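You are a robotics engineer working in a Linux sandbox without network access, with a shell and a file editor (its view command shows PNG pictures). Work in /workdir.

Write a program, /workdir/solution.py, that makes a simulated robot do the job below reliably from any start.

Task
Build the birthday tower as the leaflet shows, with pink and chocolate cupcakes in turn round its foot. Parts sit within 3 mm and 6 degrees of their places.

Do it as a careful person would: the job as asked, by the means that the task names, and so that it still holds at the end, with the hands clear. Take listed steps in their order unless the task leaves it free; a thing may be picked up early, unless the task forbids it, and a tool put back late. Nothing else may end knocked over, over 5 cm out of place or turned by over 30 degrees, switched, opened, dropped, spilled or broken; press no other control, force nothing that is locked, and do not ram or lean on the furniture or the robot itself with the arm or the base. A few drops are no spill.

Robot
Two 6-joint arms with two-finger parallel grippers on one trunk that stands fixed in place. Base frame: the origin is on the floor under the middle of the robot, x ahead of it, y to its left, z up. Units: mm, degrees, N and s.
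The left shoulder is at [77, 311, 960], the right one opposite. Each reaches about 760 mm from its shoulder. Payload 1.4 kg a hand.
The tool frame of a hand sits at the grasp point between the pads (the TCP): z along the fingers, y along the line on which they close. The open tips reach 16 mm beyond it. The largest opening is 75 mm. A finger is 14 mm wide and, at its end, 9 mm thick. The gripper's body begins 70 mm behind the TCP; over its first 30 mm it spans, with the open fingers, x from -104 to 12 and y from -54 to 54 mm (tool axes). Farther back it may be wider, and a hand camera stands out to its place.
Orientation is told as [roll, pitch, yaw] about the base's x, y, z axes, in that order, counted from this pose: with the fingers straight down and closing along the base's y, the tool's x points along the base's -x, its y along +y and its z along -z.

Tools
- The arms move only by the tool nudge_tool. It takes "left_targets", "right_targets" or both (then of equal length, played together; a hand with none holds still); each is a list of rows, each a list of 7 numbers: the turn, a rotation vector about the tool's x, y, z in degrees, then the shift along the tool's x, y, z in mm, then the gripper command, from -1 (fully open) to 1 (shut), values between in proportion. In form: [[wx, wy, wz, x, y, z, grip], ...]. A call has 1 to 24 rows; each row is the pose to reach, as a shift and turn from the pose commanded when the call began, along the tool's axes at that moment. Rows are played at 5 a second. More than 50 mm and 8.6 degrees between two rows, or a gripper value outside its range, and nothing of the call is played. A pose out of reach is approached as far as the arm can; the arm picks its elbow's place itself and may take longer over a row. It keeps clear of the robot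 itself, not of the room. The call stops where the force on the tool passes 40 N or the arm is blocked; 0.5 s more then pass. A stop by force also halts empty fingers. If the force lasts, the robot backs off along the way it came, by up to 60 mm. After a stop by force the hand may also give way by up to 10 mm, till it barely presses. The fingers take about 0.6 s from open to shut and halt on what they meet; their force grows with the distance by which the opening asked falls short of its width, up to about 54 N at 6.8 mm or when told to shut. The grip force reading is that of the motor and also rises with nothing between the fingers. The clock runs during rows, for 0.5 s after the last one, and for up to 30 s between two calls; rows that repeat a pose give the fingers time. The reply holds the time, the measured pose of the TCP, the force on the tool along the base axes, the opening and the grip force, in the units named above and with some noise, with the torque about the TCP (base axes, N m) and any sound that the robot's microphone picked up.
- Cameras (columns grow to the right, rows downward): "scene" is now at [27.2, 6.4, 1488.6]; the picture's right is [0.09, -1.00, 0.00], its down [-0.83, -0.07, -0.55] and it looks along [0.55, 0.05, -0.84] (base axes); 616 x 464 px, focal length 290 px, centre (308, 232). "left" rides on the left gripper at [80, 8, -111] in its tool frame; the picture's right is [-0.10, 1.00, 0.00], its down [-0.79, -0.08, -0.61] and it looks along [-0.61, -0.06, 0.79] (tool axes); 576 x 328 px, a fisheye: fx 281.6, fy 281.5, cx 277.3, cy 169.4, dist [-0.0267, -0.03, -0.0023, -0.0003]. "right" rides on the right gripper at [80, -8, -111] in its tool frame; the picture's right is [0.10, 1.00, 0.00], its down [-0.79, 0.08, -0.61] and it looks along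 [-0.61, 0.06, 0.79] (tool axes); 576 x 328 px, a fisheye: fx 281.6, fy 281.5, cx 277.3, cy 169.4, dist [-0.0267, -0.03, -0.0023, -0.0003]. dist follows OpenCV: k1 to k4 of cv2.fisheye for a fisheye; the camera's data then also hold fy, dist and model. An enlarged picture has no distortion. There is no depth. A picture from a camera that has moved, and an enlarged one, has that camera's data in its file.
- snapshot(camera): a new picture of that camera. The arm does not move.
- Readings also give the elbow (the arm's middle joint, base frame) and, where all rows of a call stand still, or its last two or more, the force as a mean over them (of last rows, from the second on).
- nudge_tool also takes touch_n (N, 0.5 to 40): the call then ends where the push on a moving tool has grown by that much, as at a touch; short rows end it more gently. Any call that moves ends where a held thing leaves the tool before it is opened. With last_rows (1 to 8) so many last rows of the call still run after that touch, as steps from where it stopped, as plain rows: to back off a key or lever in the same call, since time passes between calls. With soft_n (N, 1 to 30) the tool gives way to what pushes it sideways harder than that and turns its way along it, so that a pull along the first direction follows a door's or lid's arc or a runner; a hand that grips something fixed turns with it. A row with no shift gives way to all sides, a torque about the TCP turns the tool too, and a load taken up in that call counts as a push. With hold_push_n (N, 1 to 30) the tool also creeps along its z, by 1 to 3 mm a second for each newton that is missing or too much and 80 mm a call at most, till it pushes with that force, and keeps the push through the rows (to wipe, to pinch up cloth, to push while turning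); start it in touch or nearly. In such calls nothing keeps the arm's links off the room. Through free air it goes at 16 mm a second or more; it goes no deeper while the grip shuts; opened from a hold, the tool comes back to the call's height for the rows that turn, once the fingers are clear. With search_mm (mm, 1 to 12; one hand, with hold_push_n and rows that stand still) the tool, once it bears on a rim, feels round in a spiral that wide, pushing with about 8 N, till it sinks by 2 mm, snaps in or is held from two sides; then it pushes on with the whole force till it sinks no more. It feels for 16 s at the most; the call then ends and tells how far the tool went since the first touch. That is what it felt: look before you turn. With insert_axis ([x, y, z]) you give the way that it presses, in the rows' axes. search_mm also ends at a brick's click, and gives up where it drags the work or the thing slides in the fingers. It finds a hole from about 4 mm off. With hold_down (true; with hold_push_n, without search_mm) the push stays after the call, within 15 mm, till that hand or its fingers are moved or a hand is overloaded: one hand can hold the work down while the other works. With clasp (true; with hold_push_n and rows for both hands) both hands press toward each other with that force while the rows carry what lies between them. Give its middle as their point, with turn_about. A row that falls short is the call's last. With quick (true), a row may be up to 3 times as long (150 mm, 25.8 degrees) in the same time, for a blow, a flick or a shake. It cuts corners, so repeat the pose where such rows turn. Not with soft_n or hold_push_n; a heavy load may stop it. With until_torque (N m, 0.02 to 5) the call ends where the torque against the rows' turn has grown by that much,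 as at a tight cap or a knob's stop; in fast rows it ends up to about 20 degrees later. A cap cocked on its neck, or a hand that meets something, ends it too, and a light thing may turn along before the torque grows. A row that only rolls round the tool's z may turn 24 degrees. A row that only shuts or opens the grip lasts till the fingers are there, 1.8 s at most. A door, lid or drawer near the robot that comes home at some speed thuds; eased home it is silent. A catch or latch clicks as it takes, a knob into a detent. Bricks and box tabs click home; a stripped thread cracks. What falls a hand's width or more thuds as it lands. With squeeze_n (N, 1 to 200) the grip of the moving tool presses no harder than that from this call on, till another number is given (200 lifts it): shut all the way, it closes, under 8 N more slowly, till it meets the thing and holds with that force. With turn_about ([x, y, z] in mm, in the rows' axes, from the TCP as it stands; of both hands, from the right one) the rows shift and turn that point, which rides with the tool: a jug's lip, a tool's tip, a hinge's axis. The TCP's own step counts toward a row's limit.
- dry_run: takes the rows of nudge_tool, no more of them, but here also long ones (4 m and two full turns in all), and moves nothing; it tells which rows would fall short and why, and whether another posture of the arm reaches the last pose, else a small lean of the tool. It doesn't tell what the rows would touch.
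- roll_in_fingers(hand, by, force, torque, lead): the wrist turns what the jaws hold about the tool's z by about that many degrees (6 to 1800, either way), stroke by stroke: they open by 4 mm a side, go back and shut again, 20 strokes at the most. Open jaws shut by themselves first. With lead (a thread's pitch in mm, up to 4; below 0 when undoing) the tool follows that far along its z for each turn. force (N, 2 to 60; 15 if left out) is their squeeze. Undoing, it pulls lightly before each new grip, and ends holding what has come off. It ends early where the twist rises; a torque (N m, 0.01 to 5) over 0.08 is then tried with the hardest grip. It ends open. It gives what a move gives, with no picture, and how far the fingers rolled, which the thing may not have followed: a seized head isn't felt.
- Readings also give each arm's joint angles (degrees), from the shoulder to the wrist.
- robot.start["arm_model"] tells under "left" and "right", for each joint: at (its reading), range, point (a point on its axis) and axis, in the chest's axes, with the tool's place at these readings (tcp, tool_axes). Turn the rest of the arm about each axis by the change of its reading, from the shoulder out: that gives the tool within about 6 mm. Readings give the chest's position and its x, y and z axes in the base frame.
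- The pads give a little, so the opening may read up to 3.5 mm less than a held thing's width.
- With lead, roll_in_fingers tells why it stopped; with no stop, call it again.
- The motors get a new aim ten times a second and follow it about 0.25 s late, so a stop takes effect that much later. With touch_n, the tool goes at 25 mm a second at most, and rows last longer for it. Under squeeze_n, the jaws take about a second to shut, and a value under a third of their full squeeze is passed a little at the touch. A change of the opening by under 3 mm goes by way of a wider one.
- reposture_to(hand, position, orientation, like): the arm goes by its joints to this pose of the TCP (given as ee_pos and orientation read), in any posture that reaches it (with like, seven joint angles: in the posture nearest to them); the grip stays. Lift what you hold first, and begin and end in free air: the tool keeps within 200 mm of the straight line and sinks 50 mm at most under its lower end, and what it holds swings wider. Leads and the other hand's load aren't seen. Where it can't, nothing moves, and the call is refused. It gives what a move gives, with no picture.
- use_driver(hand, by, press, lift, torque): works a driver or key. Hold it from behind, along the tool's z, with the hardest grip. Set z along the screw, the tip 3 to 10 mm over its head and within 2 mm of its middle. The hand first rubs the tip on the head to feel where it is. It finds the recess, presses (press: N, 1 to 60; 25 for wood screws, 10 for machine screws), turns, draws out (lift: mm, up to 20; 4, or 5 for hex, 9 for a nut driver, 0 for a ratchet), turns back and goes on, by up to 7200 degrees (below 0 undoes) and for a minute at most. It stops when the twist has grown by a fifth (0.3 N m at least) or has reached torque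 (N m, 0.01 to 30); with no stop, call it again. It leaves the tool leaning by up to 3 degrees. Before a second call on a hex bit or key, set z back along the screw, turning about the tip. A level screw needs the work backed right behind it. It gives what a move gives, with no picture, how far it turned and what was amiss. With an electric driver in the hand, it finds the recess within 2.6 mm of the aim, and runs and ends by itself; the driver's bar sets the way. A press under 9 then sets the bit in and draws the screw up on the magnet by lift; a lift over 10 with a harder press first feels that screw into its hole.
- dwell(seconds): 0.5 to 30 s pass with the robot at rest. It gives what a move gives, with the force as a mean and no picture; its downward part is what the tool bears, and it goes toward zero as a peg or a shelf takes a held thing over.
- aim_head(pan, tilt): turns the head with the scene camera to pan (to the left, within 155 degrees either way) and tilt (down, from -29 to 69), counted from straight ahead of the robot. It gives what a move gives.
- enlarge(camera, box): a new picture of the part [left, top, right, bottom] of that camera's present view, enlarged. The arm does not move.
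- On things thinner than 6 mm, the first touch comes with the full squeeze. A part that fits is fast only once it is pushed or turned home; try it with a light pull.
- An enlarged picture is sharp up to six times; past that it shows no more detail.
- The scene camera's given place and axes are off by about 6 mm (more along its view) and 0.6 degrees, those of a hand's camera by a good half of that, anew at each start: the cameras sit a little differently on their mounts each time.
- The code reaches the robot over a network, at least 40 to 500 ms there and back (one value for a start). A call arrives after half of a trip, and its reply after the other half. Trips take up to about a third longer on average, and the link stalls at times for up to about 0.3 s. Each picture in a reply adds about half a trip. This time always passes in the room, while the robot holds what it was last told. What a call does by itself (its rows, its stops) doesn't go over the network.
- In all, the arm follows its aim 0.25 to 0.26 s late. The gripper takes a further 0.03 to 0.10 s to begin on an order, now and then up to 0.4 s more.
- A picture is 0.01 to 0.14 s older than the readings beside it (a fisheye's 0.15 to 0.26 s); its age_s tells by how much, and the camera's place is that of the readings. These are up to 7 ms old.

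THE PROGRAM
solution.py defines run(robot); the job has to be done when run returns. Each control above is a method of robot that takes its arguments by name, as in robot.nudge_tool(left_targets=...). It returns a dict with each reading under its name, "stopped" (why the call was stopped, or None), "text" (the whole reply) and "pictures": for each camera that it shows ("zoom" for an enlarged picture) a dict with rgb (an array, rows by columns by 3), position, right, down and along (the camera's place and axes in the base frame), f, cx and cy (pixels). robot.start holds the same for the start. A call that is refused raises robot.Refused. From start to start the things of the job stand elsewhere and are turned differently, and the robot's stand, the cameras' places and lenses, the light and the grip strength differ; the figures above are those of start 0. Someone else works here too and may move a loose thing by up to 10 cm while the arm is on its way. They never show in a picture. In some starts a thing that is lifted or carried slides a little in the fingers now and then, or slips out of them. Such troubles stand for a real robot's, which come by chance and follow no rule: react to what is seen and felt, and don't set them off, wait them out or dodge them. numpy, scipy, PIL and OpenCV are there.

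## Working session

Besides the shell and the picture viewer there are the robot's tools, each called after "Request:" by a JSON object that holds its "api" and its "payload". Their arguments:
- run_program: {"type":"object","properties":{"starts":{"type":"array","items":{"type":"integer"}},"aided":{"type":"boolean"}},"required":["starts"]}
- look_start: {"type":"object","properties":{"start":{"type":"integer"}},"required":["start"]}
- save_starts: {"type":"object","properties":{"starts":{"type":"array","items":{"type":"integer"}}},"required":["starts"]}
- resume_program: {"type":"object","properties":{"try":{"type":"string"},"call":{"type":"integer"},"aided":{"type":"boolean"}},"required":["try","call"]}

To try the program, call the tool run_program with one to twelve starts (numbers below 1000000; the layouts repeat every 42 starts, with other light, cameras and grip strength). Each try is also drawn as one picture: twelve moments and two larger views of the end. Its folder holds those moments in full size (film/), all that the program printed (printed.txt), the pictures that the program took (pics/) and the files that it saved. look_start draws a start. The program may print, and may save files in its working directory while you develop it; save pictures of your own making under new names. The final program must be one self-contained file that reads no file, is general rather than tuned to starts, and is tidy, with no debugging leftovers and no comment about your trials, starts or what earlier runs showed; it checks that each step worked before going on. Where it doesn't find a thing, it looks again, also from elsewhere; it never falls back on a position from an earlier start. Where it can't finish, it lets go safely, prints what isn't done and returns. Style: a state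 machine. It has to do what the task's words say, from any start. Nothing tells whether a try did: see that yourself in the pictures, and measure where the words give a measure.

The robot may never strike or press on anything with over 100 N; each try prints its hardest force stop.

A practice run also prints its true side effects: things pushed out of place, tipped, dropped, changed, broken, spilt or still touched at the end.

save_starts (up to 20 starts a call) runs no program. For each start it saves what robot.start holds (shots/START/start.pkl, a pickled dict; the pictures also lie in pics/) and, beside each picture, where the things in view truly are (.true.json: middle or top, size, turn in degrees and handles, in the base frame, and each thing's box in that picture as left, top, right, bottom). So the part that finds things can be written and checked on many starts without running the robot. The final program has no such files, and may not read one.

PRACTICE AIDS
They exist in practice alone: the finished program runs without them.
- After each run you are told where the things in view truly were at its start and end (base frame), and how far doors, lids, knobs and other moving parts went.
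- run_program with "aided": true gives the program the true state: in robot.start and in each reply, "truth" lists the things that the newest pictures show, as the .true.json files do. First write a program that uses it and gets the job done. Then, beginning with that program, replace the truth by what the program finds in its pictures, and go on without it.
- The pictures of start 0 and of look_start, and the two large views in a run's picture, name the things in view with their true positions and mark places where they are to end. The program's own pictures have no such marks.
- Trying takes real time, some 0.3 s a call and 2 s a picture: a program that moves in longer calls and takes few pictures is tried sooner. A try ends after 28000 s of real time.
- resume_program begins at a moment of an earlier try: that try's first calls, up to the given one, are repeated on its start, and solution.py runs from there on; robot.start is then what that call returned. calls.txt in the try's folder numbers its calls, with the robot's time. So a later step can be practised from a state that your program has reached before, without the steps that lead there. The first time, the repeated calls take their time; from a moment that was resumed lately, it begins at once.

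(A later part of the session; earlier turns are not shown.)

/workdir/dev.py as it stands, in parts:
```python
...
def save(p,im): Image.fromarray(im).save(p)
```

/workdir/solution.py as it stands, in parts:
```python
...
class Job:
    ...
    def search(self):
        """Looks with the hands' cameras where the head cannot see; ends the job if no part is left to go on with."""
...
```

Request:
{"api": "run_program", "payload": {"starts": [40,41,101,102,103,106,107,109,110,112]}}

```text
start 40: the program ran to its end; ended at 1106 s after 569 calls; force stops 0; side effects: none; picture: runs/076_start40/film.png
truly, at the start (base frame, mm): blue tower stand middle [435.0, 12.0, 759.0], turned 176.0 degrees; pink cupcake middle [361.0, 340.0, 769.0], turned -1.0 degrees; chocolate cupcake middle [337.0, 253.0, 769.0], turned -93.0 degrees; pink cupcake middle [435.0, 260.0, 769.0], turned 93.0 degrees; chocolate cupcake middle [437.0, 338.0, 769.0], turned 140.0 degrees; pink cupcake middle [513.0, 336.0, 769.0], turned -173.0 degrees; chocolate cupcake middle [511.0, 258.0, 769.0], turned -126.0 degrees; pink cupcake middle [589.0, 335.0, 769.0], turned -79.0 degrees; chocolate cupcake middle [587.0, 257.0, 769.0], turned -32.0 degrees; gold pillar middle [379.0, -187.0, 809.0], turned -97.0 degrees; striped candle middle [330.0, -181.0, 786.0], turned -97.0 degrees; gold pillar middle [374.0, -235.0, 809.0], turned -97.0 degrees; striped candle middle [324.0, -229.0, 786.0], turned -97.0 degrees; gold pillar middle [368.0, -282.0, 809.0], turned -97.0 degrees; striped candle middle [318.0, -276.0, 786.0], turned -97.0 degrees; gold pillar middle [362.0, -330.0, 809.0], turned -97.0 degrees
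truly, at the end (base frame, mm): blue tower stand middle [439.0, -12.0, 759.0], turned -134.0 degrees; pink cupcake middle [369.0, -81.0, 787.0], turned -70.0 degrees; chocolate cupcake middle [537.0, -13.0, 787.0], turned 98.0 degrees; pink cupcake middle [368.0, 57.0, 787.0], turned 169.0 degrees; chocolate cupcake middle [439.0, -112.0, 787.0], turned -132.0 degrees; pink cupcake middle [509.0, -82.0, 787.0], turned -43.0 degrees; chocolate cupcake middle [341.0, -13.0, 787.0], turned -121.0 degrees; pink cupcake middle [507.0, 56.0, 787.0], turned 47.0 degrees; chocolate cupcake middle [438.0, 87.0, 787.0], turned -115.0 degrees; gold pillar middle [439.0, -57.0, 809.0], turned -22.0 degrees; striped candle middle [467.0, -12.0, 948.0], turned -113.0 degrees; gold pillar middle [484.0, -11.0, 809.0], turned -62.0 degrees; striped candle middle [438.0, 17.0, 948.0], turned -104.0 degrees; gold pillar middle [393.0, -12.0, 809.0], turned -50.0 degrees; striped candle middle [439.0, -40.0, 948.0], turned -32.0 degrees; gold pillar middle [438.0, 33.0, 809.0], turned -57.0 degrees
The tower is built.

start 41: the program ran to its end; ended at 977 s after 566 calls; force stops 0; side effects: tw cupcake4 broken; picture: runs/076_start41/film.png
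truly, at the start (base frame, mm): blue tower stand middle [495.0, 7.0, 759.0], turned -82.0 degrees; pink cupcake middle [407.0, 355.0, 769.0], turned -13.0 degrees; chocolate cupcake middle [389.0, 279.0, 769.0], turned 34.0 degrees; pink cupcake middle [464.0, 262.0, 769.0], turned 81.0 degrees; chocolate cupcake middle [487.0, 355.0, 769.0], turned -57.0 degrees; pink cupcake middle [555.0, 321.0, 769.0], turned 175.0 degrees; chocolate cupcake middle [538.0, 245.0, 769.0], turned -138.0 degrees; pink cupcake middle [629.0, 305.0, 769.0], turned -91.0 degrees; chocolate cupcake middle [633.0, 214.0, 769.0], turned -83.0 degrees; gold pillar middle [373.0, -234.0, 809.0], turned -87.0 degrees; striped candle middle [323.0, -236.0, 786.0], turned -87.0 degrees; gold pillar middle [376.0, -281.0, 809.0], turned -87.0 degrees; striped candle middle [326.0, -284.0, 786.0], turned -87.0 degrees; gold pillar middle [379.0, -329.0, 809.0], turned -87.0 degrees; striped candle middle [329.0, -332.0, 786.0], turned -87.0 degrees; gold pillar middle [381.0, -377.0, 809.0], turned -87.0 degrees
truly, at the end (base frame, mm): blue tower stand middle [447.0, 12.0, 759.0], turned -121.0 degrees; pink cupcake middle [498.0, 97.0, 787.0], turned -133.0 degrees; chocolate cupcake middle [472.0, -83.0, 787.0], turned 143.0 degrees; pink cupcake middle [363.0, 61.0, 787.0], turned -57.0 degrees; chocolate cupcake middle [542.0, 36.0, 787.0], turned 132.0 degrees; chocolate cupcake middle [425.0, 107.0, 787.0], turned 155.0 degrees; pink cupcake middle [397.0, -73.0, 787.0], turned 26.0 degrees; chocolate cupcake middle [353.0, -12.0, 787.0], turned -67.0 degrees; gold pillar middle [491.0, 24.0, 809.0], turned -35.0 degrees; striped candle middle [420.0, 6.0, 948.0], turned -65.0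 degrees; gold pillar middle [458.0, -31.0, 809.0], turned -37.0 degrees; striped candle middle [441.0, 40.0, 948.0], turned -48.0 degrees; striped candle middle [455.0, -14.0, 948.0], turned -42.0 degrees; gold pillar middle [403.0, 2.0, 809.0], turned -77.0 degrees; striped candle middle [475.0, 20.0, 948.0], turned -38.0 degrees; birthday cake middle [447.0, 12.0, 885.0], turned -31.0 degrees
The tower is built.

start 101: the program ran to its end; ended at 1448 s after 710 calls; force stops 0; side effects: none; picture: runs/076_start101/film.png
truly, at the start (base frame, mm): blue tower stand middle [540.0, -2.0, 759.0], turned -92.0 degrees; pink cupcake middle [415.0, 317.0, 769.0], turned 82.0 degrees; chocolate cupcake middle [427.0, 222.0, 769.0], turned -116.0 degrees; pink cupcake middle [511.0, 245.0, 769.0], turned 92.0 degrees; chocolate cupcake middle [517.0, 344.0, 769.0], turned -153.0 degrees; pink cupcake middle [590.0, 320.0, 769.0], turned -174.0 degrees; chocolate cupcake middle [587.0, 242.0, 769.0], turned -127.0 degrees; pink cupcake middle [665.0, 318.0, 769.0], turned -80.0 degrees; chocolate cupcake middle [663.0, 240.0, 769.0], turned -33.0 degrees; gold pillar middle [431.0, -223.0, 809.0], turned -93.0 degrees; striped candle middle [381.0, -220.0, 786.0], turned -93.0 degrees; gold pillar middle [428.0, -270.0, 809.0], turned -93.0 degrees; striped candle middle [378.0, -268.0, 786.0], turned -93.0 degrees; gold pillar middle [426.0, -318.0, 809.0], turned -93.0 degrees; striped candle middle [376.0, -316.0, 786.0], turned -93.0 degrees; gold pillar middle [424.0, -366.0, 809.0], turned -93.0 degrees
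truly, at the end (base frame, mm): blue tower stand middle [466.0, -22.0, 759.0], turned 43.0 degrees; chocolate cupcake middle [472.0, 75.0, 787.0], turned 161.0 degrees; pink cupcake middle [395.0, -90.0, 787.0], turned -161.0 degrees; chocolate cupcake middle [564.0, -28.0, 787.0], turned 13.0 degrees; pink cupcake middle [540.0, 43.0, 787.0], turned 51.0 degrees; chocolate cupcake middle [461.0, -120.0, 787.0], turned -33.0 degrees; pink cupcake middle [401.0, 50.0, 787.0], turned 155.0 degrees; chocolate cupcake middle [369.0, -18.0, 787.0], turned -43.0 degrees; gold pillar middle [511.0, -24.0, 809.0], turned 51.0 degrees; striped candle middle [439.0, -21.0, 948.0], turned -73.0 degrees; gold pillar middle [464.0, -68.0, 809.0], turned 25.0 degrees; striped candle middle [466.0, -50.0, 948.0], turned -71.0 degrees; gold pillar middle [468.0, 23.0, 809.0], turned 16.0 degrees; striped candle middle [468.0, 7.0, 948.0], turned -55.0 degrees; gold pillar middle [421.0, -20.0, 809.0], turned 36.0 degrees; striped candle middle [495.0, -23.0, 948.0], turned -51.0 degrees
Setback: the left arm was held up: stopped in row 6 (left hand): the held thing left the tool; the commanded pose is now the measured one.
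Setback: the pink cupcake slipped out.
Setback: the left arm was held up: stopped in row 8 (left hand): the held thing left the tool; the commanded pose is now the measured one.
The tower is built.

start 102: the program ran to its end; ended at 1109 s after 641 calls; force stops 0; side effects: none; picture: runs/076_start102/film.png
truly, at the start (base frame, mm): blue tower stand middle [527.0, -52.0, 759.0], turned -8.0 degrees; pink cupcake middle [389.0, 281.0, 769.0], turned -4.0 degrees; chocolate cupcake middle [383.0, 203.0, 769.0], turned 43.0 degrees; pink cupcake middle [459.0, 197.0, 769.0], turned 90.0 degrees; chocolate cupcake middle [465.0, 275.0, 769.0], turned 137.0 degrees; pink cupcake middle [541.0, 269.0, 769.0], turned -176.0 degrees; chocolate cupcake middle [524.0, 189.0, 769.0], turned 68.0 degrees; pink cupcake middle [616.0, 264.0, 769.0], turned -82.0 degrees; chocolate cupcake middle [610.0, 186.0, 769.0], turned -35.0 degrees; gold pillar middle [419.0, -260.0, 809.0], turned -99.0 degrees; striped candle middle [369.0, -252.0, 786.0], turned -99.0 degrees; gold pillar middle [411.0, -307.0, 809.0], turned -99.0 degrees; striped candle middle [362.0, -299.0, 786.0], turned -99.0 degrees; gold pillar middle [404.0, -355.0, 809.0], turned -99.0 degrees; striped candle middle [354.0, -347.0, 786.0], turned -99.0 degrees; gold pillar middle [396.0, -402.0, 809.0], turned -99.0 degrees
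truly, at the end (base frame, mm): blue tower stand middle [443.0, -18.0, 759.0], turned 75.0 degrees; pink cupcake middle [419.0, -113.0, 787.0], turned -41.0 degrees; chocolate cupcake middle [528.0, 30.0, 787.0], turned -94.0 degrees; pink cupcake middle [348.0, 10.0, 787.0], turned -154.0 degrees; chocolate cupcake middle [490.0, -103.0, 787.0], turned -108.0 degrees; chocolate cupcake middle [358.0, -65.0, 787.0], turned 111.0 degrees; pink cupcake middle [470.0, 76.0, 787.0], turned 164.0 degrees; chocolate cupcake middle [393.0, 68.0, 787.0], turned -80.0 degrees; gold pillar middle [465.0, -57.0, 809.0], turned 11.0 degrees; striped candle middle [419.0, -31.0, 948.0], turned -70.0 degrees; gold pillar middle [403.0, -40.0, 809.0], turned -27.0 degrees; striped candle middle [458.0, -42.0, 948.0], turned -68.0 degrees; gold pillar middle [482.0, 5.0, 809.0], turned -40.0 degrees; striped candle middle [429.0, 7.0, 948.0], turned -50.0 degrees; gold pillar middle [421.0, 21.0, 809.0], turned -34.0 degrees; striped candle middle [468.0, -3.0, 948.0], turned -41.0 degrees
Setback: the left hand does not come to rest in its place.
The tower is built.

start 103: the program ran to its end; ended at 1448 s after 813 calls; force stops 0; side effects: none; picture: runs/076_start103/film.png
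truly, at the start (base frame, mm): blue tower stand middle [410.0, -48.0, 759.0], turned -15.0 degrees; pink cupcake middle [388.0, 278.0, 769.0], turned 31.0 degrees; chocolate cupcake middle [410.0, 196.0, 769.0], turned 48.0 degrees; pink cupcake middle [486.0, 198.0, 769.0], turned 95.0 degrees; chocolate cupcake middle [481.0, 302.0, 769.0], turned -162.0 degrees; pink cupcake middle [560.0, 277.0, 769.0], turned -171.0 degrees; chocolate cupcake middle [562.0, 199.0, 769.0], turned -124.0 degrees; pink cupcake middle [636.0, 278.0, 769.0], turned -77.0 degrees; chocolate cupcake middle [638.0, 200.0, 769.0], turned -30.0 degrees; gold pillar middle [426.0, -259.0, 809.0], turned -102.0 degrees; striped candle middle [378.0, -249.0, 786.0], turned -102.0 degrees; gold pillar middle [417.0, -306.0, 809.0], turned -102.0 degrees; striped candle middle [368.0, -296.0, 786.0], turned -102.0 degrees; gold pillar middle [407.0, -353.0, 809.0], turned -102.0 degrees; striped candle middle [358.0, -343.0, 786.0], turned -102.0 degrees; gold pillar middle [397.0, -400.0, 809.0], turned -102.0 degrees
truly, at the end (base frame, mm): blue tower stand middle [435.0, -3.0, 759.0], turned -45.0 degrees; pink cupcake middle [365.0, 67.0, 787.0], turned -22.0 degrees; chocolate cupcake middle [436.0, -101.0, 787.0], turned 154.0 degrees; pink cupcake middle [503.0, 66.0, 787.0], turned -87.0 degrees; pink cupcake middle [506.0, -72.0, 787.0], turned 23.0 degrees; chocolate cupcake middle [335.0, -1.0, 787.0], turned -83.0 degrees; pink cupcake middle [367.0, -73.0, 787.0], turned 19.0 degrees; chocolate cupcake middle [433.0, 96.0, 787.0], turned -159.0 degrees; gold pillar middle [390.0, -3.0, 809.0], turned -97.0 degrees; striped candle middle [408.0, -2.0, 948.0], turned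 -81.0 degrees; gold pillar middle [435.0, -48.0, 809.0], turned -140.0 degrees; striped candle middle [436.0, -31.0, 948.0], turned -68.0 degrees; gold pillar middle [435.0, 42.0, 809.0], turned -126.0 degrees; striped candle middle [436.0, 26.0, 948.0], turned -59.0 degrees; gold pillar middle [481.0, -3.0, 809.0], turned -134.0 degrees; striped candle middle [465.0, -2.0, 948.0], turned -41.0 degrees
Setback: the chocolate cupcake slipped out.
The chocolate cupcake does not sit in its place and is gripped again.
The chocolate cupcake does not sit in its place and is gripped again.
The tower is built.

start 106: the program ran to its end; ended at 1180 s after 636 calls; force stops 0; side effects: none; picture: runs/076_start106/film.png
truly, at the start (base frame, mm): blue tower stand middle [566.0, 43.0, 759.0], turned 84.0 degrees; pink cupcake middle [485.0, 342.0, 769.0], turned 5.0 degrees; chocolate cupcake middle [492.0, 264.0, 769.0], turned 52.0 degrees; pink cupcake middle [568.0, 271.0, 769.0], turned 99.0 degrees; chocolate cupcake middle [561.0, 349.0, 769.0], turned 146.0 degrees; pink cupcake middle [636.0, 355.0, 769.0], turned -167.0 degrees; chocolate cupcake middle [643.0, 278.0, 769.0], turned -120.0 degrees; pink cupcake middle [712.0, 362.0, 769.0], turned -73.0 degrees; chocolate cupcake middle [739.0, 291.0, 769.0], turned -122.0 degrees; gold pillar middle [498.0, -175.0, 809.0], turned -86.0 degrees; striped candle middle [448.0, -178.0, 786.0], turned -86.0 degrees; gold pillar middle [501.0, -222.0, 809.0], turned -86.0 degrees; striped candle middle [452.0, -226.0, 786.0], turned -86.0 degrees; gold pillar middle [505.0, -270.0, 809.0], turned -86.0 degrees; striped candle middle [455.0, -274.0, 786.0], turned -86.0 degrees; gold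 pillar middle [508.0, -318.0, 809.0], turned -86.0 degrees
truly, at the end (base frame, mm): blue tower stand middle [550.0, 37.0, 759.0], turned 42.0 degrees; pink cupcake middle [485.0, 111.0, 787.0], turned -64.0 degrees; chocolate cupcake middle [545.0, -61.0, 787.0], turned 142.0 degrees; chocolate cupcake middle [649.0, 31.0, 787.0], turned -39.0 degrees; pink cupcake middle [617.0, -37.0, 787.0], turned 38.0 degrees; chocolate cupcake middle [556.0, 134.0, 787.0], turned 162.0 degrees; pink cupcake middle [478.0, -30.0, 787.0], turned 45.0 degrees; chocolate cupcake middle [451.0, 43.0, 787.0], turned -153.0 degrees; gold pillar middle [505.0, 40.0, 809.0], turned -116.0 degrees; striped candle middle [579.0, 36.0, 948.0], turned -71.0 degrees; gold pillar middle [554.0, 82.0, 809.0], turned -142.0 degrees; striped candle middle [553.0, 66.0, 948.0], turned -59.0 degrees; gold pillar middle [548.0, -9.0, 809.0], turned -127.0 degrees; striped candle middle [550.0, 9.0, 948.0], turned -55.0 degrees; gold pillar middle [596.0, 34.0, 809.0], turned -122.0 degrees; striped candle middle [523.0, 40.0, 948.0], turned -50.0 degrees
Setback: the pink cupcake slipped out.
The tower is built.

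start 107: the program ran to its end; ended at 1199 s after 615 calls; force stops 0; side effects: none; picture: runs/076_start107/film.png
truly, at the start (base frame, mm): blue tower stand middle [417.0, -33.0, 759.0], turned -89.0 degrees; pink cupcake middle [309.0, 299.0, 769.0], turned 1.0 degrees; chocolate cupcake middle [311.0, 195.0, 769.0], turned -125.0 degrees; pink cupcake middle [387.0, 223.0, 769.0], turned 95.0 degrees; chocolate cupcake middle [385.0, 301.0, 769.0], turned 142.0 degrees; pink cupcake middle [461.0, 303.0, 769.0], turned -171.0 degrees; chocolate cupcake middle [463.0, 225.0, 769.0], turned -124.0 degrees; pink cupcake middle [537.0, 304.0, 769.0], turned -77.0 degrees; chocolate cupcake middle [539.0, 226.0, 769.0], turned -30.0 degrees; gold pillar middle [377.0, -264.0, 809.0], turned -84.0 degrees; striped candle middle [327.0, -268.0, 786.0], turned -84.0 degrees; gold pillar middle [381.0, -311.0, 809.0], turned -84.0 degrees; striped candle middle [331.0, -316.0, 786.0], turned -84.0 degrees; gold pillar middle [386.0, -359.0, 809.0], turned -84.0 degrees; striped candle middle [336.0, -364.0, 786.0], turned -84.0 degrees; gold pillar middle [390.0, -407.0, 809.0], turned -84.0 degrees
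truly, at the end (base frame, mm): blue tower stand middle [432.0, -15.0, 759.0], turned -44.0 degrees; pink cupcake middle [364.0, -84.0, 787.0], turned -83.0 degrees; chocolate cupcake middle [530.0, -14.0, 787.0], turned 66.0 degrees; pink cupcake middle [361.0, 54.0, 787.0], turned 179.0 degrees; chocolate cupcake middle [433.0, -111.0, 787.0], turned -131.0 degrees; pink cupcake middle [503.0, -84.0, 787.0], turned -6.0 degrees; chocolate cupcake middle [333.0, -15.0, 787.0], turned -116.0 degrees; pink cupcake middle [499.0, 55.0, 787.0], turned 35.0 degrees; chocolate cupcake middle [430.0, 84.0, 787.0], turned -110.0 degrees; gold pillar middle [431.0, 31.0, 809.0], turned 50.0 degrees; striped candle middle [461.0, -13.0, 948.0], turned -58.0 degrees; striped candle middle [432.0, 15.0, 948.0], turned -45.0 degrees; gold pillar middle [387.0, -15.0, 809.0], turned 66.0 degrees; striped candle middle [434.0, -42.0, 948.0], turned -39.0 degrees; striped candle middle [404.0, -15.0, 948.0], turned -29.0 degrees; birthday cake middle [433.0, -14.0, 885.0], turned -44.0 degrees
Setback: another cupcake has been put beside it.
Setback: the chocolate cupcake slipped out.
The tower is built.

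start 109: the program ran to its end; ended at 1166 s after 641 calls; force stops 0; side effects: none; picture: runs/076_start109/film.png
truly, at the start (base frame, mm): blue tower stand middle [523.0, 106.0, 759.0], turned -96.0 degrees; pink cupcake middle [376.0, 442.0, 769.0], turned 5.0 degrees; chocolate cupcake middle [365.0, 361.0, 769.0], turned 28.0 degrees; pink cupcake middle [458.0, 371.0, 769.0], turned 99.0 degrees; chocolate cupcake middle [452.0, 448.0, 769.0], turned 146.0 degrees; pink cupcake middle [528.0, 455.0, 769.0], turned -167.0 degrees; chocolate cupcake middle [551.0, 379.0, 769.0], turned -121.0 degrees; pink cupcake middle [599.0, 481.0, 769.0], turned 140.0 degrees; chocolate cupcake middle [630.0, 361.0, 769.0], turned -25.0 degrees; gold pillar middle [404.0, -97.0, 809.0], turned -93.0 degrees; striped candle middle [354.0, -95.0, 786.0], turned -93.0 degrees; gold pillar middle [401.0, -145.0, 809.0], turned -93.0 degrees; striped candle middle [351.0, -143.0, 786.0], turned -93.0 degrees; gold pillar middle [399.0, -193.0, 809.0], turned -93.0 degrees; striped candle middle [349.0, -191.0, 786.0], turned -93.0 degrees; gold pillar middle [397.0, -241.0, 809.0], turned -93.0 degrees
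truly, at the end (base frame, mm): blue tower stand middle [450.0, 92.0, 759.0], turned -114.0 degrees; pink cupcake middle [361.0, 133.0, 787.0], turned -56.0 degrees; chocolate cupcake middle [487.0, 0.0, 787.0], turned 133.0 degrees; pink cupcake middle [491.0, 180.0, 787.0], turned -87.0 degrees; chocolate cupcake middle [544.0, 128.0, 787.0], turned -34.0 degrees; pink cupcake middle [539.0, 53.0, 787.0], turned 88.0 degrees; chocolate cupcake middle [416.0, 183.0, 787.0], turned 161.0 degrees; pink cupcake middle [411.0, 3.0, 787.0], turned -137.0 degrees; chocolate cupcake middle [357.0, 58.0, 787.0], turned -14.0 degrees; gold pillar middle [408.0, 77.0, 809.0], turned -97.0 degrees; striped candle middle [425.0, 82.0, 948.0], turned -81.0 degrees; gold pillar middle [466.0, 50.0, 809.0], turned -131.0 degrees; striped candle middle [461.0, 67.0, 948.0], turned -76.0 degrees; gold pillar middle [435.0, 135.0, 809.0], turned -112.0 degrees; striped candle middle [441.0, 118.0, 948.0], turned -71.0 degrees; gold pillar middle [493.0, 108.0, 809.0], turned -86.0 degrees
The tower is built.

start 110: the program ran to its end; ended at 1253 s after 594 calls; force stops 0; side effects: none; picture: runs/076_start110/film.png
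truly, at the start (base frame, mm): blue tower stand middle [366.0, -90.0, 759.0], turned 9.0 degrees; pink cupcake middle [326.0, 211.0, 769.0], turned 3.0 degrees; chocolate cupcake middle [331.0, 133.0, 769.0], turned 50.0 degrees; pink cupcake middle [407.0, 137.0, 769.0], turned 97.0 degrees; chocolate cupcake middle [400.0, 240.0, 769.0], turned 71.0 degrees; pink cupcake middle [478.0, 220.0, 769.0], turned -169.0 degrees; chocolate cupcake middle [483.0, 142.0, 769.0], turned -122.0 degrees; pink cupcake middle [573.0, 240.0, 769.0], turned 164.0 degrees; chocolate cupcake middle [559.0, 146.0, 769.0], turned -28.0 degrees; gold pillar middle [351.0, -342.0, 809.0], turned -86.0 degrees; striped candle middle [301.0, -345.0, 786.0], turned -86.0 degrees; gold pillar middle [354.0, -390.0, 809.0], turned -86.0 degrees; striped candle middle [304.0, -393.0, 786.0], turned -86.0 degrees; gold pillar middle [357.0, -438.0, 809.0], turned -86.0 degrees; striped candle middle [307.0, -441.0, 786.0], turned -86.0 degrees; gold pillar middle [360.0, -486.0, 809.0], turned -86.0 degrees
truly, at the end (base frame, mm): blue tower stand middle [468.0, -55.0, 759.0], turned -36.0 degrees; pink cupcake middle [527.0, 23.0, 787.0], turned 15.0 degrees; chocolate cupcake middle [484.0, -153.0, 787.0], turned -176.0 degrees; pink cupcake middle [390.0, 3.0, 787.0], turned 23.0 degrees; chocolate cupcake middle [566.0, -41.0, 787.0], turned -87.0 degrees; pink cupcake middle [549.0, -114.0, 787.0], turned -34.0 degrees; chocolate cupcake middle [455.0, 42.0, 787.0], turned 174.0 degrees; pink cupcake middle [410.0, -136.0, 787.0], turned -55.0 degrees; chocolate cupcake middle [371.0, -68.0, 787.0], turned -2.0 degrees; gold pillar middle [513.0, -48.0, 810.0], turned -22.0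 degrees; striped candle middle [473.0, -83.0, 948.0], turned -9.0 degrees; gold pillar middle [475.0, -100.0, 809.0], turned -49.0 degrees; striped candle middle [441.0, -59.0, 948.0], turned -16.0 degrees; gold pillar middle [462.0, -10.0, 809.0], turned -39.0 degrees; striped candle middle [465.0, -27.0, 948.0], turned 3.0 degrees; gold pillar middle [424.0, -62.0, 809.0], turned -64.0 degrees
Setback: another cupcake has been put beside it.
The tower is built.

start 112: the program ran to its end; ended at 1055 s after 555 calls; force stops 0; side effects: none; picture: runs/076_start112/film.png
truly, at the start (base frame, mm): blue tower stand middle [422.0, -3.0, 759.0], turned -102.0 degrees; pink cupcake middle [326.0, 372.0, 769.0], turned -43.0 degrees; chocolate cupcake middle [303.0, 252.0, 769.0], turned -39.0 degrees; pink cupcake middle [404.0, 256.0, 769.0], turned 85.0 degrees; chocolate cupcake middle [416.0, 333.0, 769.0], turned 132.0 degrees; pink cupcake middle [491.0, 321.0, 769.0], turned 179.0 degrees; chocolate cupcake middle [479.0, 244.0, 769.0], turned -134.0 degrees; pink cupcake middle [566.0, 309.0, 769.0], turned -87.0 degrees; chocolate cupcake middle [554.0, 232.0, 769.0], turned -40.0 degrees; gold pillar middle [357.0, -213.0, 809.0], turned -89.0 degrees; striped candle middle [307.0, -214.0, 786.0], turned -89.0 degrees; gold pillar middle [358.0, -261.0, 809.0], turned -89.0 degrees; striped candle middle [308.0, -262.0, 786.0], turned -89.0 degrees; gold pillar middle [359.0, -309.0, 809.0], turned -89.0 degrees; striped candle middle [309.0, -310.0, 786.0], turned -89.0 degrees; gold pillar middle [360.0, -357.0, 809.0], turned -89.0 degrees
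truly, at the end (base frame, mm): blue tower stand middle [440.0, 2.0, 759.0], turned -124.0 degrees; pink cupcake middle [360.0, 57.0, 787.0], turned 168.0 degrees; chocolate cupcake middle [461.0, -95.0, 787.0], turned 98.0 degrees; pink cupcake middle [495.0, 84.0, 787.0], turned -86.0 degrees; chocolate cupcake middle [537.0, 23.0, 787.0], turned -42.0 degrees; pink cupcake middle [523.0, -53.0, 787.0], turned 83.0 degrees; chocolate cupcake middle [421.0, 99.0, 787.0], turned 156.0 degrees; pink cupcake middle [387.0, -79.0, 787.0], turned 23.0 degrees; chocolate cupcake middle [344.0, -15.0, 787.0], turned -16.0 degrees; gold pillar middle [396.0, -7.0, 809.0], turned -87.0 degrees; striped candle middle [414.0, -3.0, 948.0], turned -86.0 degrees; gold pillar middle [450.0, -42.0, 809.0], turned -134.0 degrees; striped candle middle [447.0, -25.0, 948.0], turned -90.0 degrees; gold pillar middle [432.0, 47.0, 809.0], turned -122.0 degrees; striped candle middle [436.0, 31.0, 948.0], turned -84.0 degrees; gold pillar middle [485.0, 11.0, 809.0], turned -124.0 degrees
Setback: the pink cupcake is not where it was.
The tower is built.
```

```bash
cd /workdir; ls runs/076_start41 runs/076_start41/film; head -c 600 runs/076_start41/calls.txt; echo; grep -n "squeeze_n\|dwell" runs/076_start41/calls.txt | cut -c1-200 | head -20
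```

```text
runs/076_start41:
calls.txt
film
film.png
pics
printed.txt
solution.py

runs/076_start41/film:
00_0s.png
01_45s.png
02_104s.png
03_135s.png
04_178s.png
05_249s.png
06_314s.png
07_441s.png
08_545s.png
09_674s.png
10_924s.png
11_977s.png
1 1.1 s reposture_to
2 2.8 s reposture_to
3 3.8 s aim_head
4 3.9 s snapshot
5 4.0 s enlarge
6 4.1 s enlarge
7 4.2 s enlarge
8 4.3 s enlarge
9 4.4 s enlarge
10 4.4 s enlarge
11 25.9 s nudge_tool
12 26.0 s enlarge
13 27.1 s enlarge
14 30.6 s nudge_tool
15 30.7 s enlarge
16 36.3 s nudge_tool
17 36.4 s enlarge
18 40.3 s nudge_tool
19 40.4 s enlarge
20 45.0 s nudge_tool
21 45.1 s enlarge
22 51.5 s nudge_tool
23 53.1 s nudge_tool
24 54.6 s dwell
25 55.4 s reposture_to
26 60.9 s nudge_tool
27 60.9 s enlarge
28 62.1 s enlarge
29 65.7 s nudge_tool
30 65.8 s enlarge
31 71.5 s nudge_tool
32 71.6 s enlarg
24:24 54.6 s dwell
139:139 272.0 s dwell
146:146 281.4 s dwell
147:147 283.0 s dwell
148:148 284.5 s dwell
149:149 286.1 s dwell
173:173 326.0 s dwell
174:174 327.6 s dwell
175:175 329.1 s dwell
176:176 330.7 s dwell
197:197 365.1 s dwell
228:228 420.7 s dwell
229:229 422.2 s dwell
230:230 423.8 s dwell
231:231 425.4 s dwell
233:233 428.6 s dwell
234:234 430.1 s dwell
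235:235 431.7 s dwell
236:236 433.2 s dwell
241:241 444.0 s dwell
```

View /workdir/runs/076_start41/film.png

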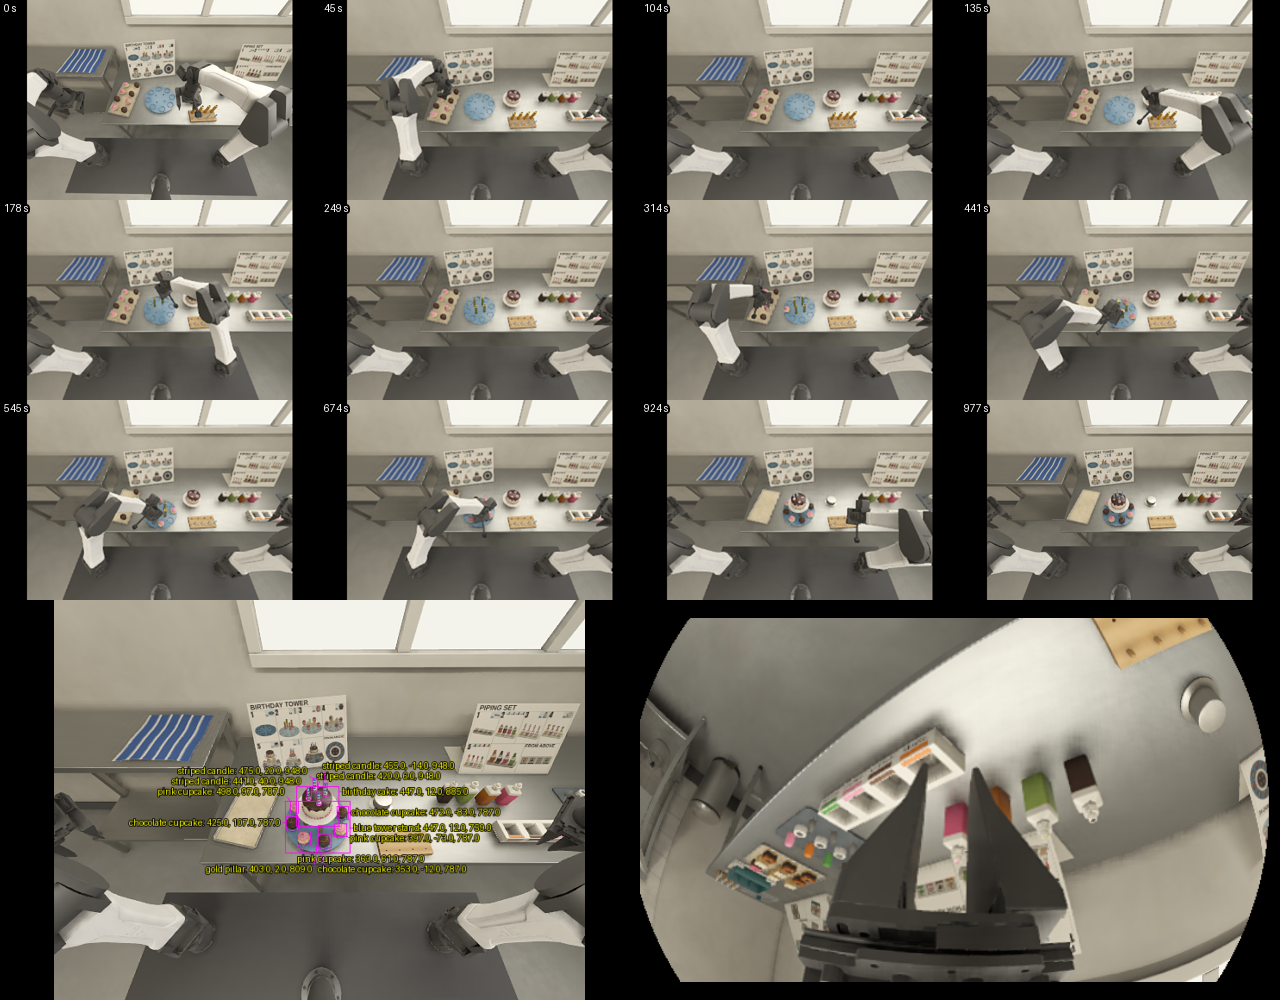

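View /workdir/runs/076_start110/film.png

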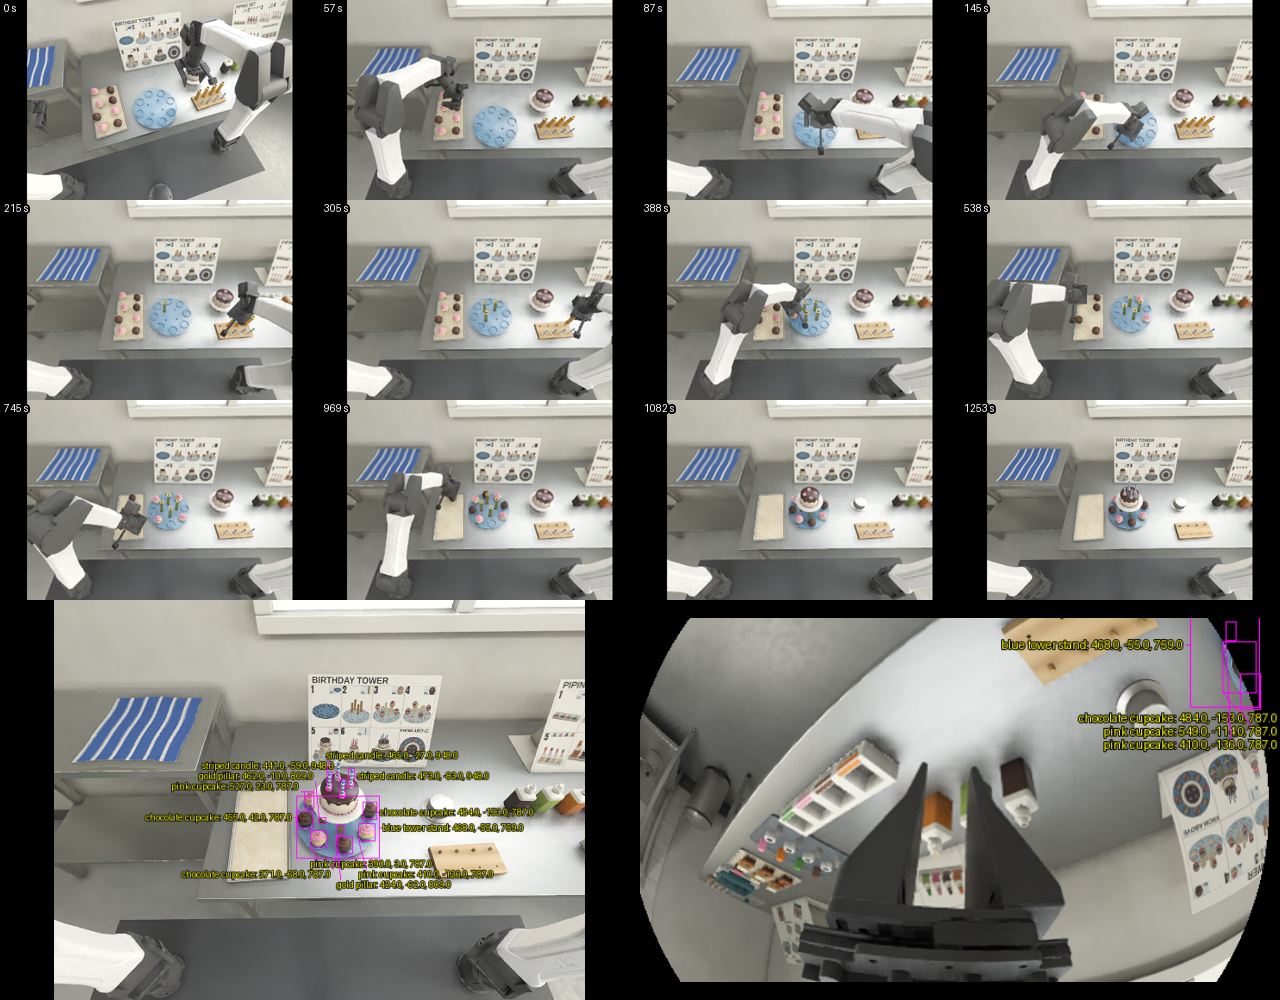

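```bash
cd /workdir; sed -n 195,262p runs/076_start41/calls.txt | awk '{printf "%s:%s:%s ", $1,$2,substr($4,1,4)}'; echo; ls runs/076_start41/pics | awk -F_ '$1>=215 && $1<=260' | tr '\n' ' '; echo; for r in 051 052 063 065 069 071 073 076; do n=$(ls -d runs/${r}_start* | wc -l); s=$(grep -l "cupcake slipped out" runs/${r}_start*/printed.txt | wc -l); t=$(cat runs/${r}_start*/printed.txt | grep -c "cupcake slipped out"); echo "$r starts $n with-slip $s slips $t"; done; grep -n -i "squeez\|crush\|broken" notes.txt | cut -c1-300 | head -20; grep -n "TOUCH =" src/d_robot.py
```

```text
195:360.7:enla 196:363.6:nudg 197:365.1:dwel 198:366.7:nudg 199:367.9:nudg 200:369.0:nudg 201:373.2:nudg 202:374.0:nudg 203:375.1:nudg 204:377.1:nudg 205:377.2:enla 206:379.4:nudg 207:384.8:nudg 208:384.8:enla 209:387.4:nudg 210:389.0:nudg 211:390.2:nudg 212:391.3:nudg 213:392.5:nudg 214:393.7:nudg 215:394.8:nudg 216:400.2:nudg 217:401.2:nudg 218:401.9:nudg 219:403.1:nudg 220:405.1:nudg 221:405.1:enla 222:408.5:nudg 223:413.5:nudg 224:413.5:enla 225:415.7:nudg 226:417.3:nudg 227:419.2:nudg 228:420.7:dwel 229:422.2:dwel 230:423.8:dwel 231:425.4:dwel 232:427.0:nudg 233:428.6:dwel 234:430.1:dwel 235:431.7:dwel 236:433.2:dwel 237:435.4:nudg 238:440.8:nudg 239:440.9:enla 240:442.4:nudg 241:444.0:dwel 242:445.4:nudg 243:446.8:nudg 244:446.9:enla 245:447.8:nudg 246:448.9:nudg 247:451.1:nudg 248:452.6:dwel 249:452.7:enla 250:456.6:nudg 251:456.6:enla 252:459.1:nudg 253:461.6:nudg 254:461.6:enla 255:464.4:nudg 256:466.0:nudg 257:467.4:nudg 258:468.6:nudg 259:471.5:nudg 260:472.3:nudg 261:473.5:nudg 262:475.4:nudg 
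219_zoom.json 219_zoom.png 221_zoom.json 221_zoom.png 224_zoom.json 224_zoom.png 235_zoom.json 235_zoom.png 238_zoom.json 238_zoom.png 252_zoom.json 252_zoom.png 255_zoom.json 255_zoom.png 
051 starts 10 with-slip 0 slips 0
052 starts 10 with-slip 0 slips 0
063 starts 8 with-slip 1 slips 1
065 starts 8 with-slip 0 slips 0
069 starts 10 with-slip 2 slips 2
071 starts 10 with-slip 1 slips 3
073 starts 10 with-slip 1 slips 1
076 starts 10 with-slip 4 slips 4
94:    TOUCH = 0.25    # the least grip force that tells of something between the fingers
```

```bash
cd /workdir; for r in 051 052 063 065 069 071 073 076; do n=$(ls -d runs/${r}_start* | wc -l); s=$(grep -lE "cupcake slipped|left hand\): the held thing left" runs/${r}_start*/printed.txt | sed 's/.*start//;s/\/.*//' | tr '\n' ' '); echo "$r starts $n with-slip: $s"; done; python3 - <<'E'
from PIL import Image
import glob
fs=[f for f in sorted(glob.glob('runs/076_start41/pics/*_zoom.png')) if 140<=int(f.split('/')[-1][:3])<=240]
print([f.split('/')[-1][:3] for f in fs])
fs=fs[-18:]
W=Image.new('RGB',(6*250,3*250))
for i,f in enumerate(fs):
    im=Image.open(f).convert('RGB'); im.thumbnail((250,250)); W.paste(im,(250*(i%6),250*(i//6)))
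W.save('tmp/o.png')
E
grep -n "def cradles" -B2 -A8 solution.py | head -5; grep -n "squeeze" solution.py | cut -c1-170
```

```text
051 starts 10 with-slip: 58 
052 starts 10 with-slip: 
063 starts 8 with-slip: 43 
065 starts 8 with-slip: 
069 starts 10 with-slip: 100 111 
071 starts 10 with-slip: 96 
073 starts 10 with-slip: 34 35 36 
076 starts 10 with-slip: 101 103 106 107 
['142', '146', '150', '154', '155', '156', '157', '158', '159', '164', '177', '183', '187', '189', '193', '208', '214', '219', '221', '224', '235', '238']
929-                return
930-
931:    def cradles(self):
932-        """Whether the half open fingers bear on something; so small a force is read again before it is doubted."""
933-        for _ in range(6):
521:    """A part's model in the frame of the tool that holds it, narrowed by the squeeze of the fingers."""
579:    squeeze: float = 200.0
631:              rest=DECK, seats=PEGS, plunge=PEG_HEIGHT, waist=66, width=18, squeeze=30, pitch=30,
634:            rest=TABLE + 4, seats=RINGS[::2], plunge=5.2, waist=22, width=45.3, squeeze=3, press=1, pitch=25,
646:              rest=DECK, seats=ROSETTES + UP * ROSETTE_HEIGHT, plunge=17, waist=40, width=8, squeeze=20, pitch=32,
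907:    def set_gap(self, gap, squeeze=200):
909:        self.play_rows([self.command] * 2, squeeze_n=squeeze)
918:            self.set_gap(0, kind.squeeze)
920:        self.set_gap(kind.width + 1.3, kind.squeeze)
922:            self.set_gap(gap, kind.squeeze)
```

View /workdir/tmp/o.png

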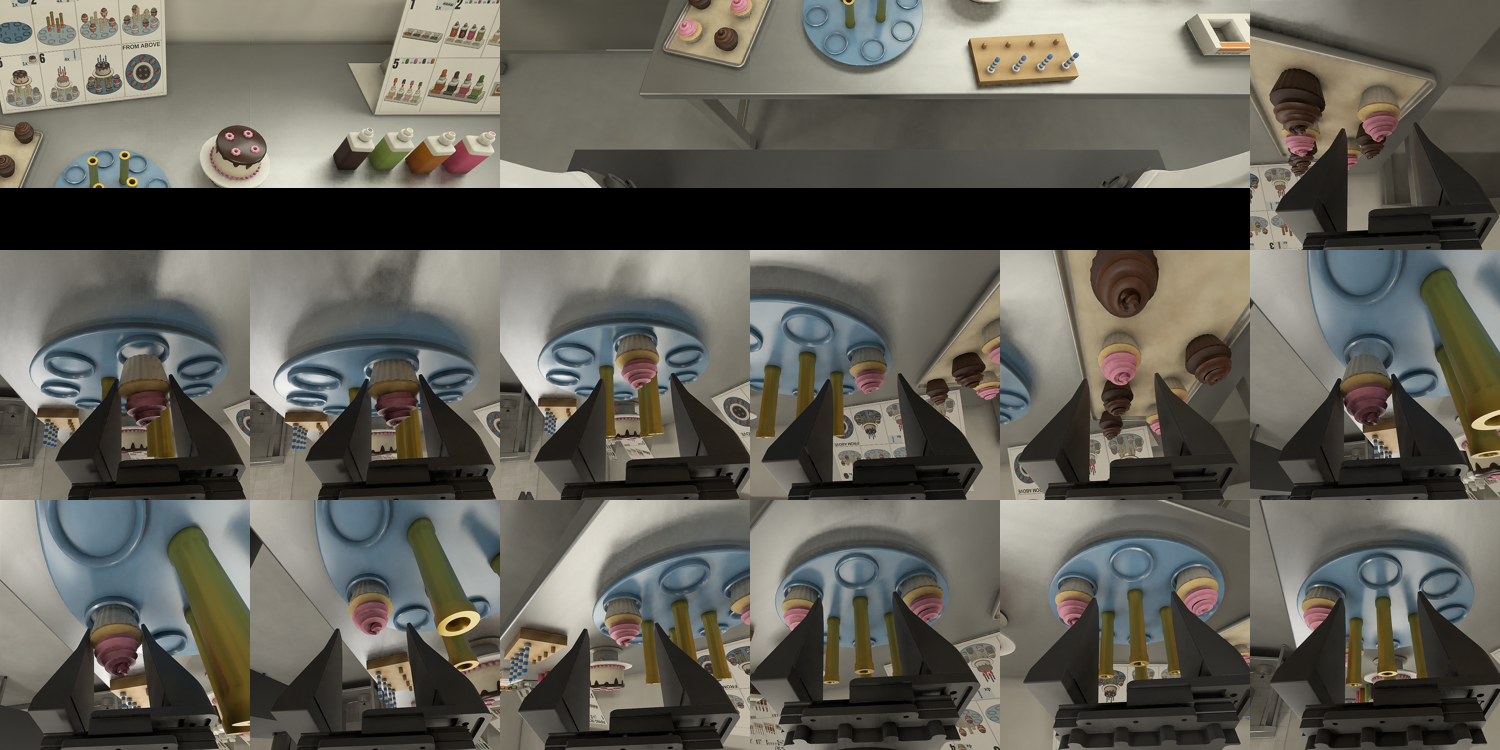

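```bash
cd /workdir; python3 - <<'E'
import glob,re,numpy as np
for r in ['063','065','069','071','074','075']:
    F=[];G=[]
    for f in glob.glob(f'runs/{r}_start*/notes.txt'):
        for l in open(f):
            m=re.search(r'cradle \[(.*)\] ([-\d.]+)',l)
            if m:
                g=[float(x) for x in m.group(1).replace(',',' ').split()]
                F.append(float(m.group(2)));G.append(np.mean(g[-4:]))
    if F: print(r,len(F),'force',np.percentile(F,[5,25,50,75,95]).round(2),'gap',np.percentile(G,[5,25,50,75,95]).round(2))
E
ls runs | grep 072; grep -n "def run" -B45 -A25 runs/072_start*/solution.py 2>/dev/null | tail -75 | cut -d- -f3- | cut -c1-150 | head -80; head -12 $(ls runs/072_start*/printed.txt | head -1) | cut -c1-250
```

```text
063 67 force [0.43 0.85 1.2  1.4  1.67] gap [41.24 42.1  42.7  43.01 43.24]
065 73 force [0.42 0.98 1.2  1.4  1.62] gap [41.66 42.02 42.2  42.4  42.7 ]
069 88 force [0.51 0.76 0.98 1.12 1.3 ] gap [42.6 42.8 42.9 43.  43.2]
071 101 force [0.38 0.6  0.87 1.05 1.3 ] gap [42.2 42.7 42.9 43.  43.2]
075 45 force [0.33 0.65 0.82 1.   1.31] gap [42.14 42.6  42.9  43.2  43.48]
072_start100
072_start87
072_start90
072_start93
072_start96
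072_start97
072_start98
072_start99
    if k=='kind':return next(x for x in (PILLAR,PINK,CHOCOLATE,CAKE,CANDLE) if x.name==t[1])
    if k=='robot':return robot
    if k=='state':return getattr(memo['job'],t[1])

    name,t=pickle.load(open(f'/workdir/runs/{run}/states.pkl','rb'))[call][index];j=thaw(t,{},robot);return j,name
def mark(job,state):
    note('STATE',state.__name__);STATES.setdefault(CALLS[0],[]).append((state.__name__,freeze(job,{})))
def dump():
    pickle.dump(STATES,open('states.pkl','wb'));pickle.dump(VIEWS,open('views.pkl','wb'))
def _keep(self,v,tag):
    j=JOB[0]
    VIEWS.append(dict(cam=self.name,call=CALLS[0],pose=(v.pose.p,v.pose.R),cast=self.cast,tag=tag,lens={**v.lens,'rgb':cv2.imencode('.png' if tag!='pa
    return v
_look=Camera.look;_pano=Camera.panorama
Camera.look=lambda self,*a,**k:_keep(self,_look(self,*a,**k),'')
Camera.panorama=lambda self,*a,**k:_keep(self,_pano(self,*a,**k),'pano')
class _Spy:
    def __init__(s,r):s.r=r;s.start=r.start;s.Refused=r.Refused
    def __getattr__(s,n):
        f=getattr(s.r,n)
        def g(**k):
            r=f(**k);CALLS[0]+=1;CALLS[1]=r.get('time',CALLS[1]);s.last=r
            for line in r.get('text','').split('\n'):
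                if line and not line.startswith(('time','left_','right_','chest ','head pan','left joints allow','right joints allow','taken')) and 't
            if r.get('stopped'):note('STOPPED',r['stopped'])
            if VERBOSE and n=='nudge_tool':note(' '.join(l for l in r['text'].split('\n') if l.startswith(VERBOSE)))
            return r
        return g
_settle=Arm.settle
def _settle2(self,goal,point=ORIGIN,*a,**k):
    n=CALLS[0];e=goal@point-self.pose@point;_settle(self,goal,point,*a,**k);note('  settle',CALLS[0]-n,e,goal@point-self.pose@point,self.pose.step_to(
Arm.settle=_settle2
DROPS={};COUNT={};STOP={}
START=int(os.getcwd().split('start')[-1]) if 'start' in os.getcwd() else -1
_send=Arm.send;_carry=Job.carry;_choose=Job.choose;DROP=[None]
def carry(self):
    k=self.part.kind.name.split()[0];COUNT[k]=COUNT.get(k,0)+1;DROP[0]=DROPS.get(START,{}).get((k,COUNT[k]))
    return _carry(self)
def choose(self):
    if START in STOP and not self.layout.vacant(STEPS[STOP[START]]):return None
    return _choose(self)
Job.carry=carry;Job.choose=choose
def _send2(self,aims):
    if DROP[0] is None:return _send(self,aims)
    f,DROP[0]=DROP[0],None;k=JOB[0].part.kind
    _send(self,aims[:max(1,int(f*len(aims)))]);note('DROP',k.name,self.pose.p)
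    self.set_gap(k.width+10);self.robot.dwell(seconds=0.5);self.set_gap(k.gaps[0] if k.soft else 0,k.squeeze)
    raise Setback('emulated slip')
Arm.send=_send2
runs/072_start99/solution.py:2212:def run(robot):
    note(os.getcwd(),START)
    spy=_Spy(robot);first=None
    if RESUME:
        JOB[0],name=restore(RESUME[0],RESUME[1],spy,*RESUME[2:]);CALLS[0]=RESUME[1];first=getattr(JOB[0],name)
        if 'patch' in globals():patch(JOB[0])
        for arm in JOB[0].arms.values():
            if arm.name+'_ee_pos' in robot.start:arm.read(robot.start)
    else:JOB[0]=Job(spy)
    try:
        if 'experiment' in globals():experiment(JOB[0])
        else:JOB[0].run(first)
    except Exception:note(traceback.format_exc());raise
    finally:dump()
    note('real',time.time()-T0,'cpu',time.process_time())

WAYS={'A':[(42.9,200)],'B':[(46.6,200),(42.9,200)],'C':[(42.9,3)],'D':[(46.6,200),(42.9,2)]}
def experiment(j):
    j.arms['right'].calibrated=True
    j.survey();j.calibrate();j.survey()
    arm=j.use('left');L=j.layout;ways=cycle(list(WAYS)[START%4:]+list(WAYS)[:START%4])
    for part in sorted(L.loose(PINK),key=lambda p:p.pose.p[0])+sorted(L.loose(CHOCOLATE),key=lambda p:p.pose.p[0]):
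        kind=part.kind;w=next(ways)
        if time.time()-T0>520:break
        try:
            best=(-99,)
```

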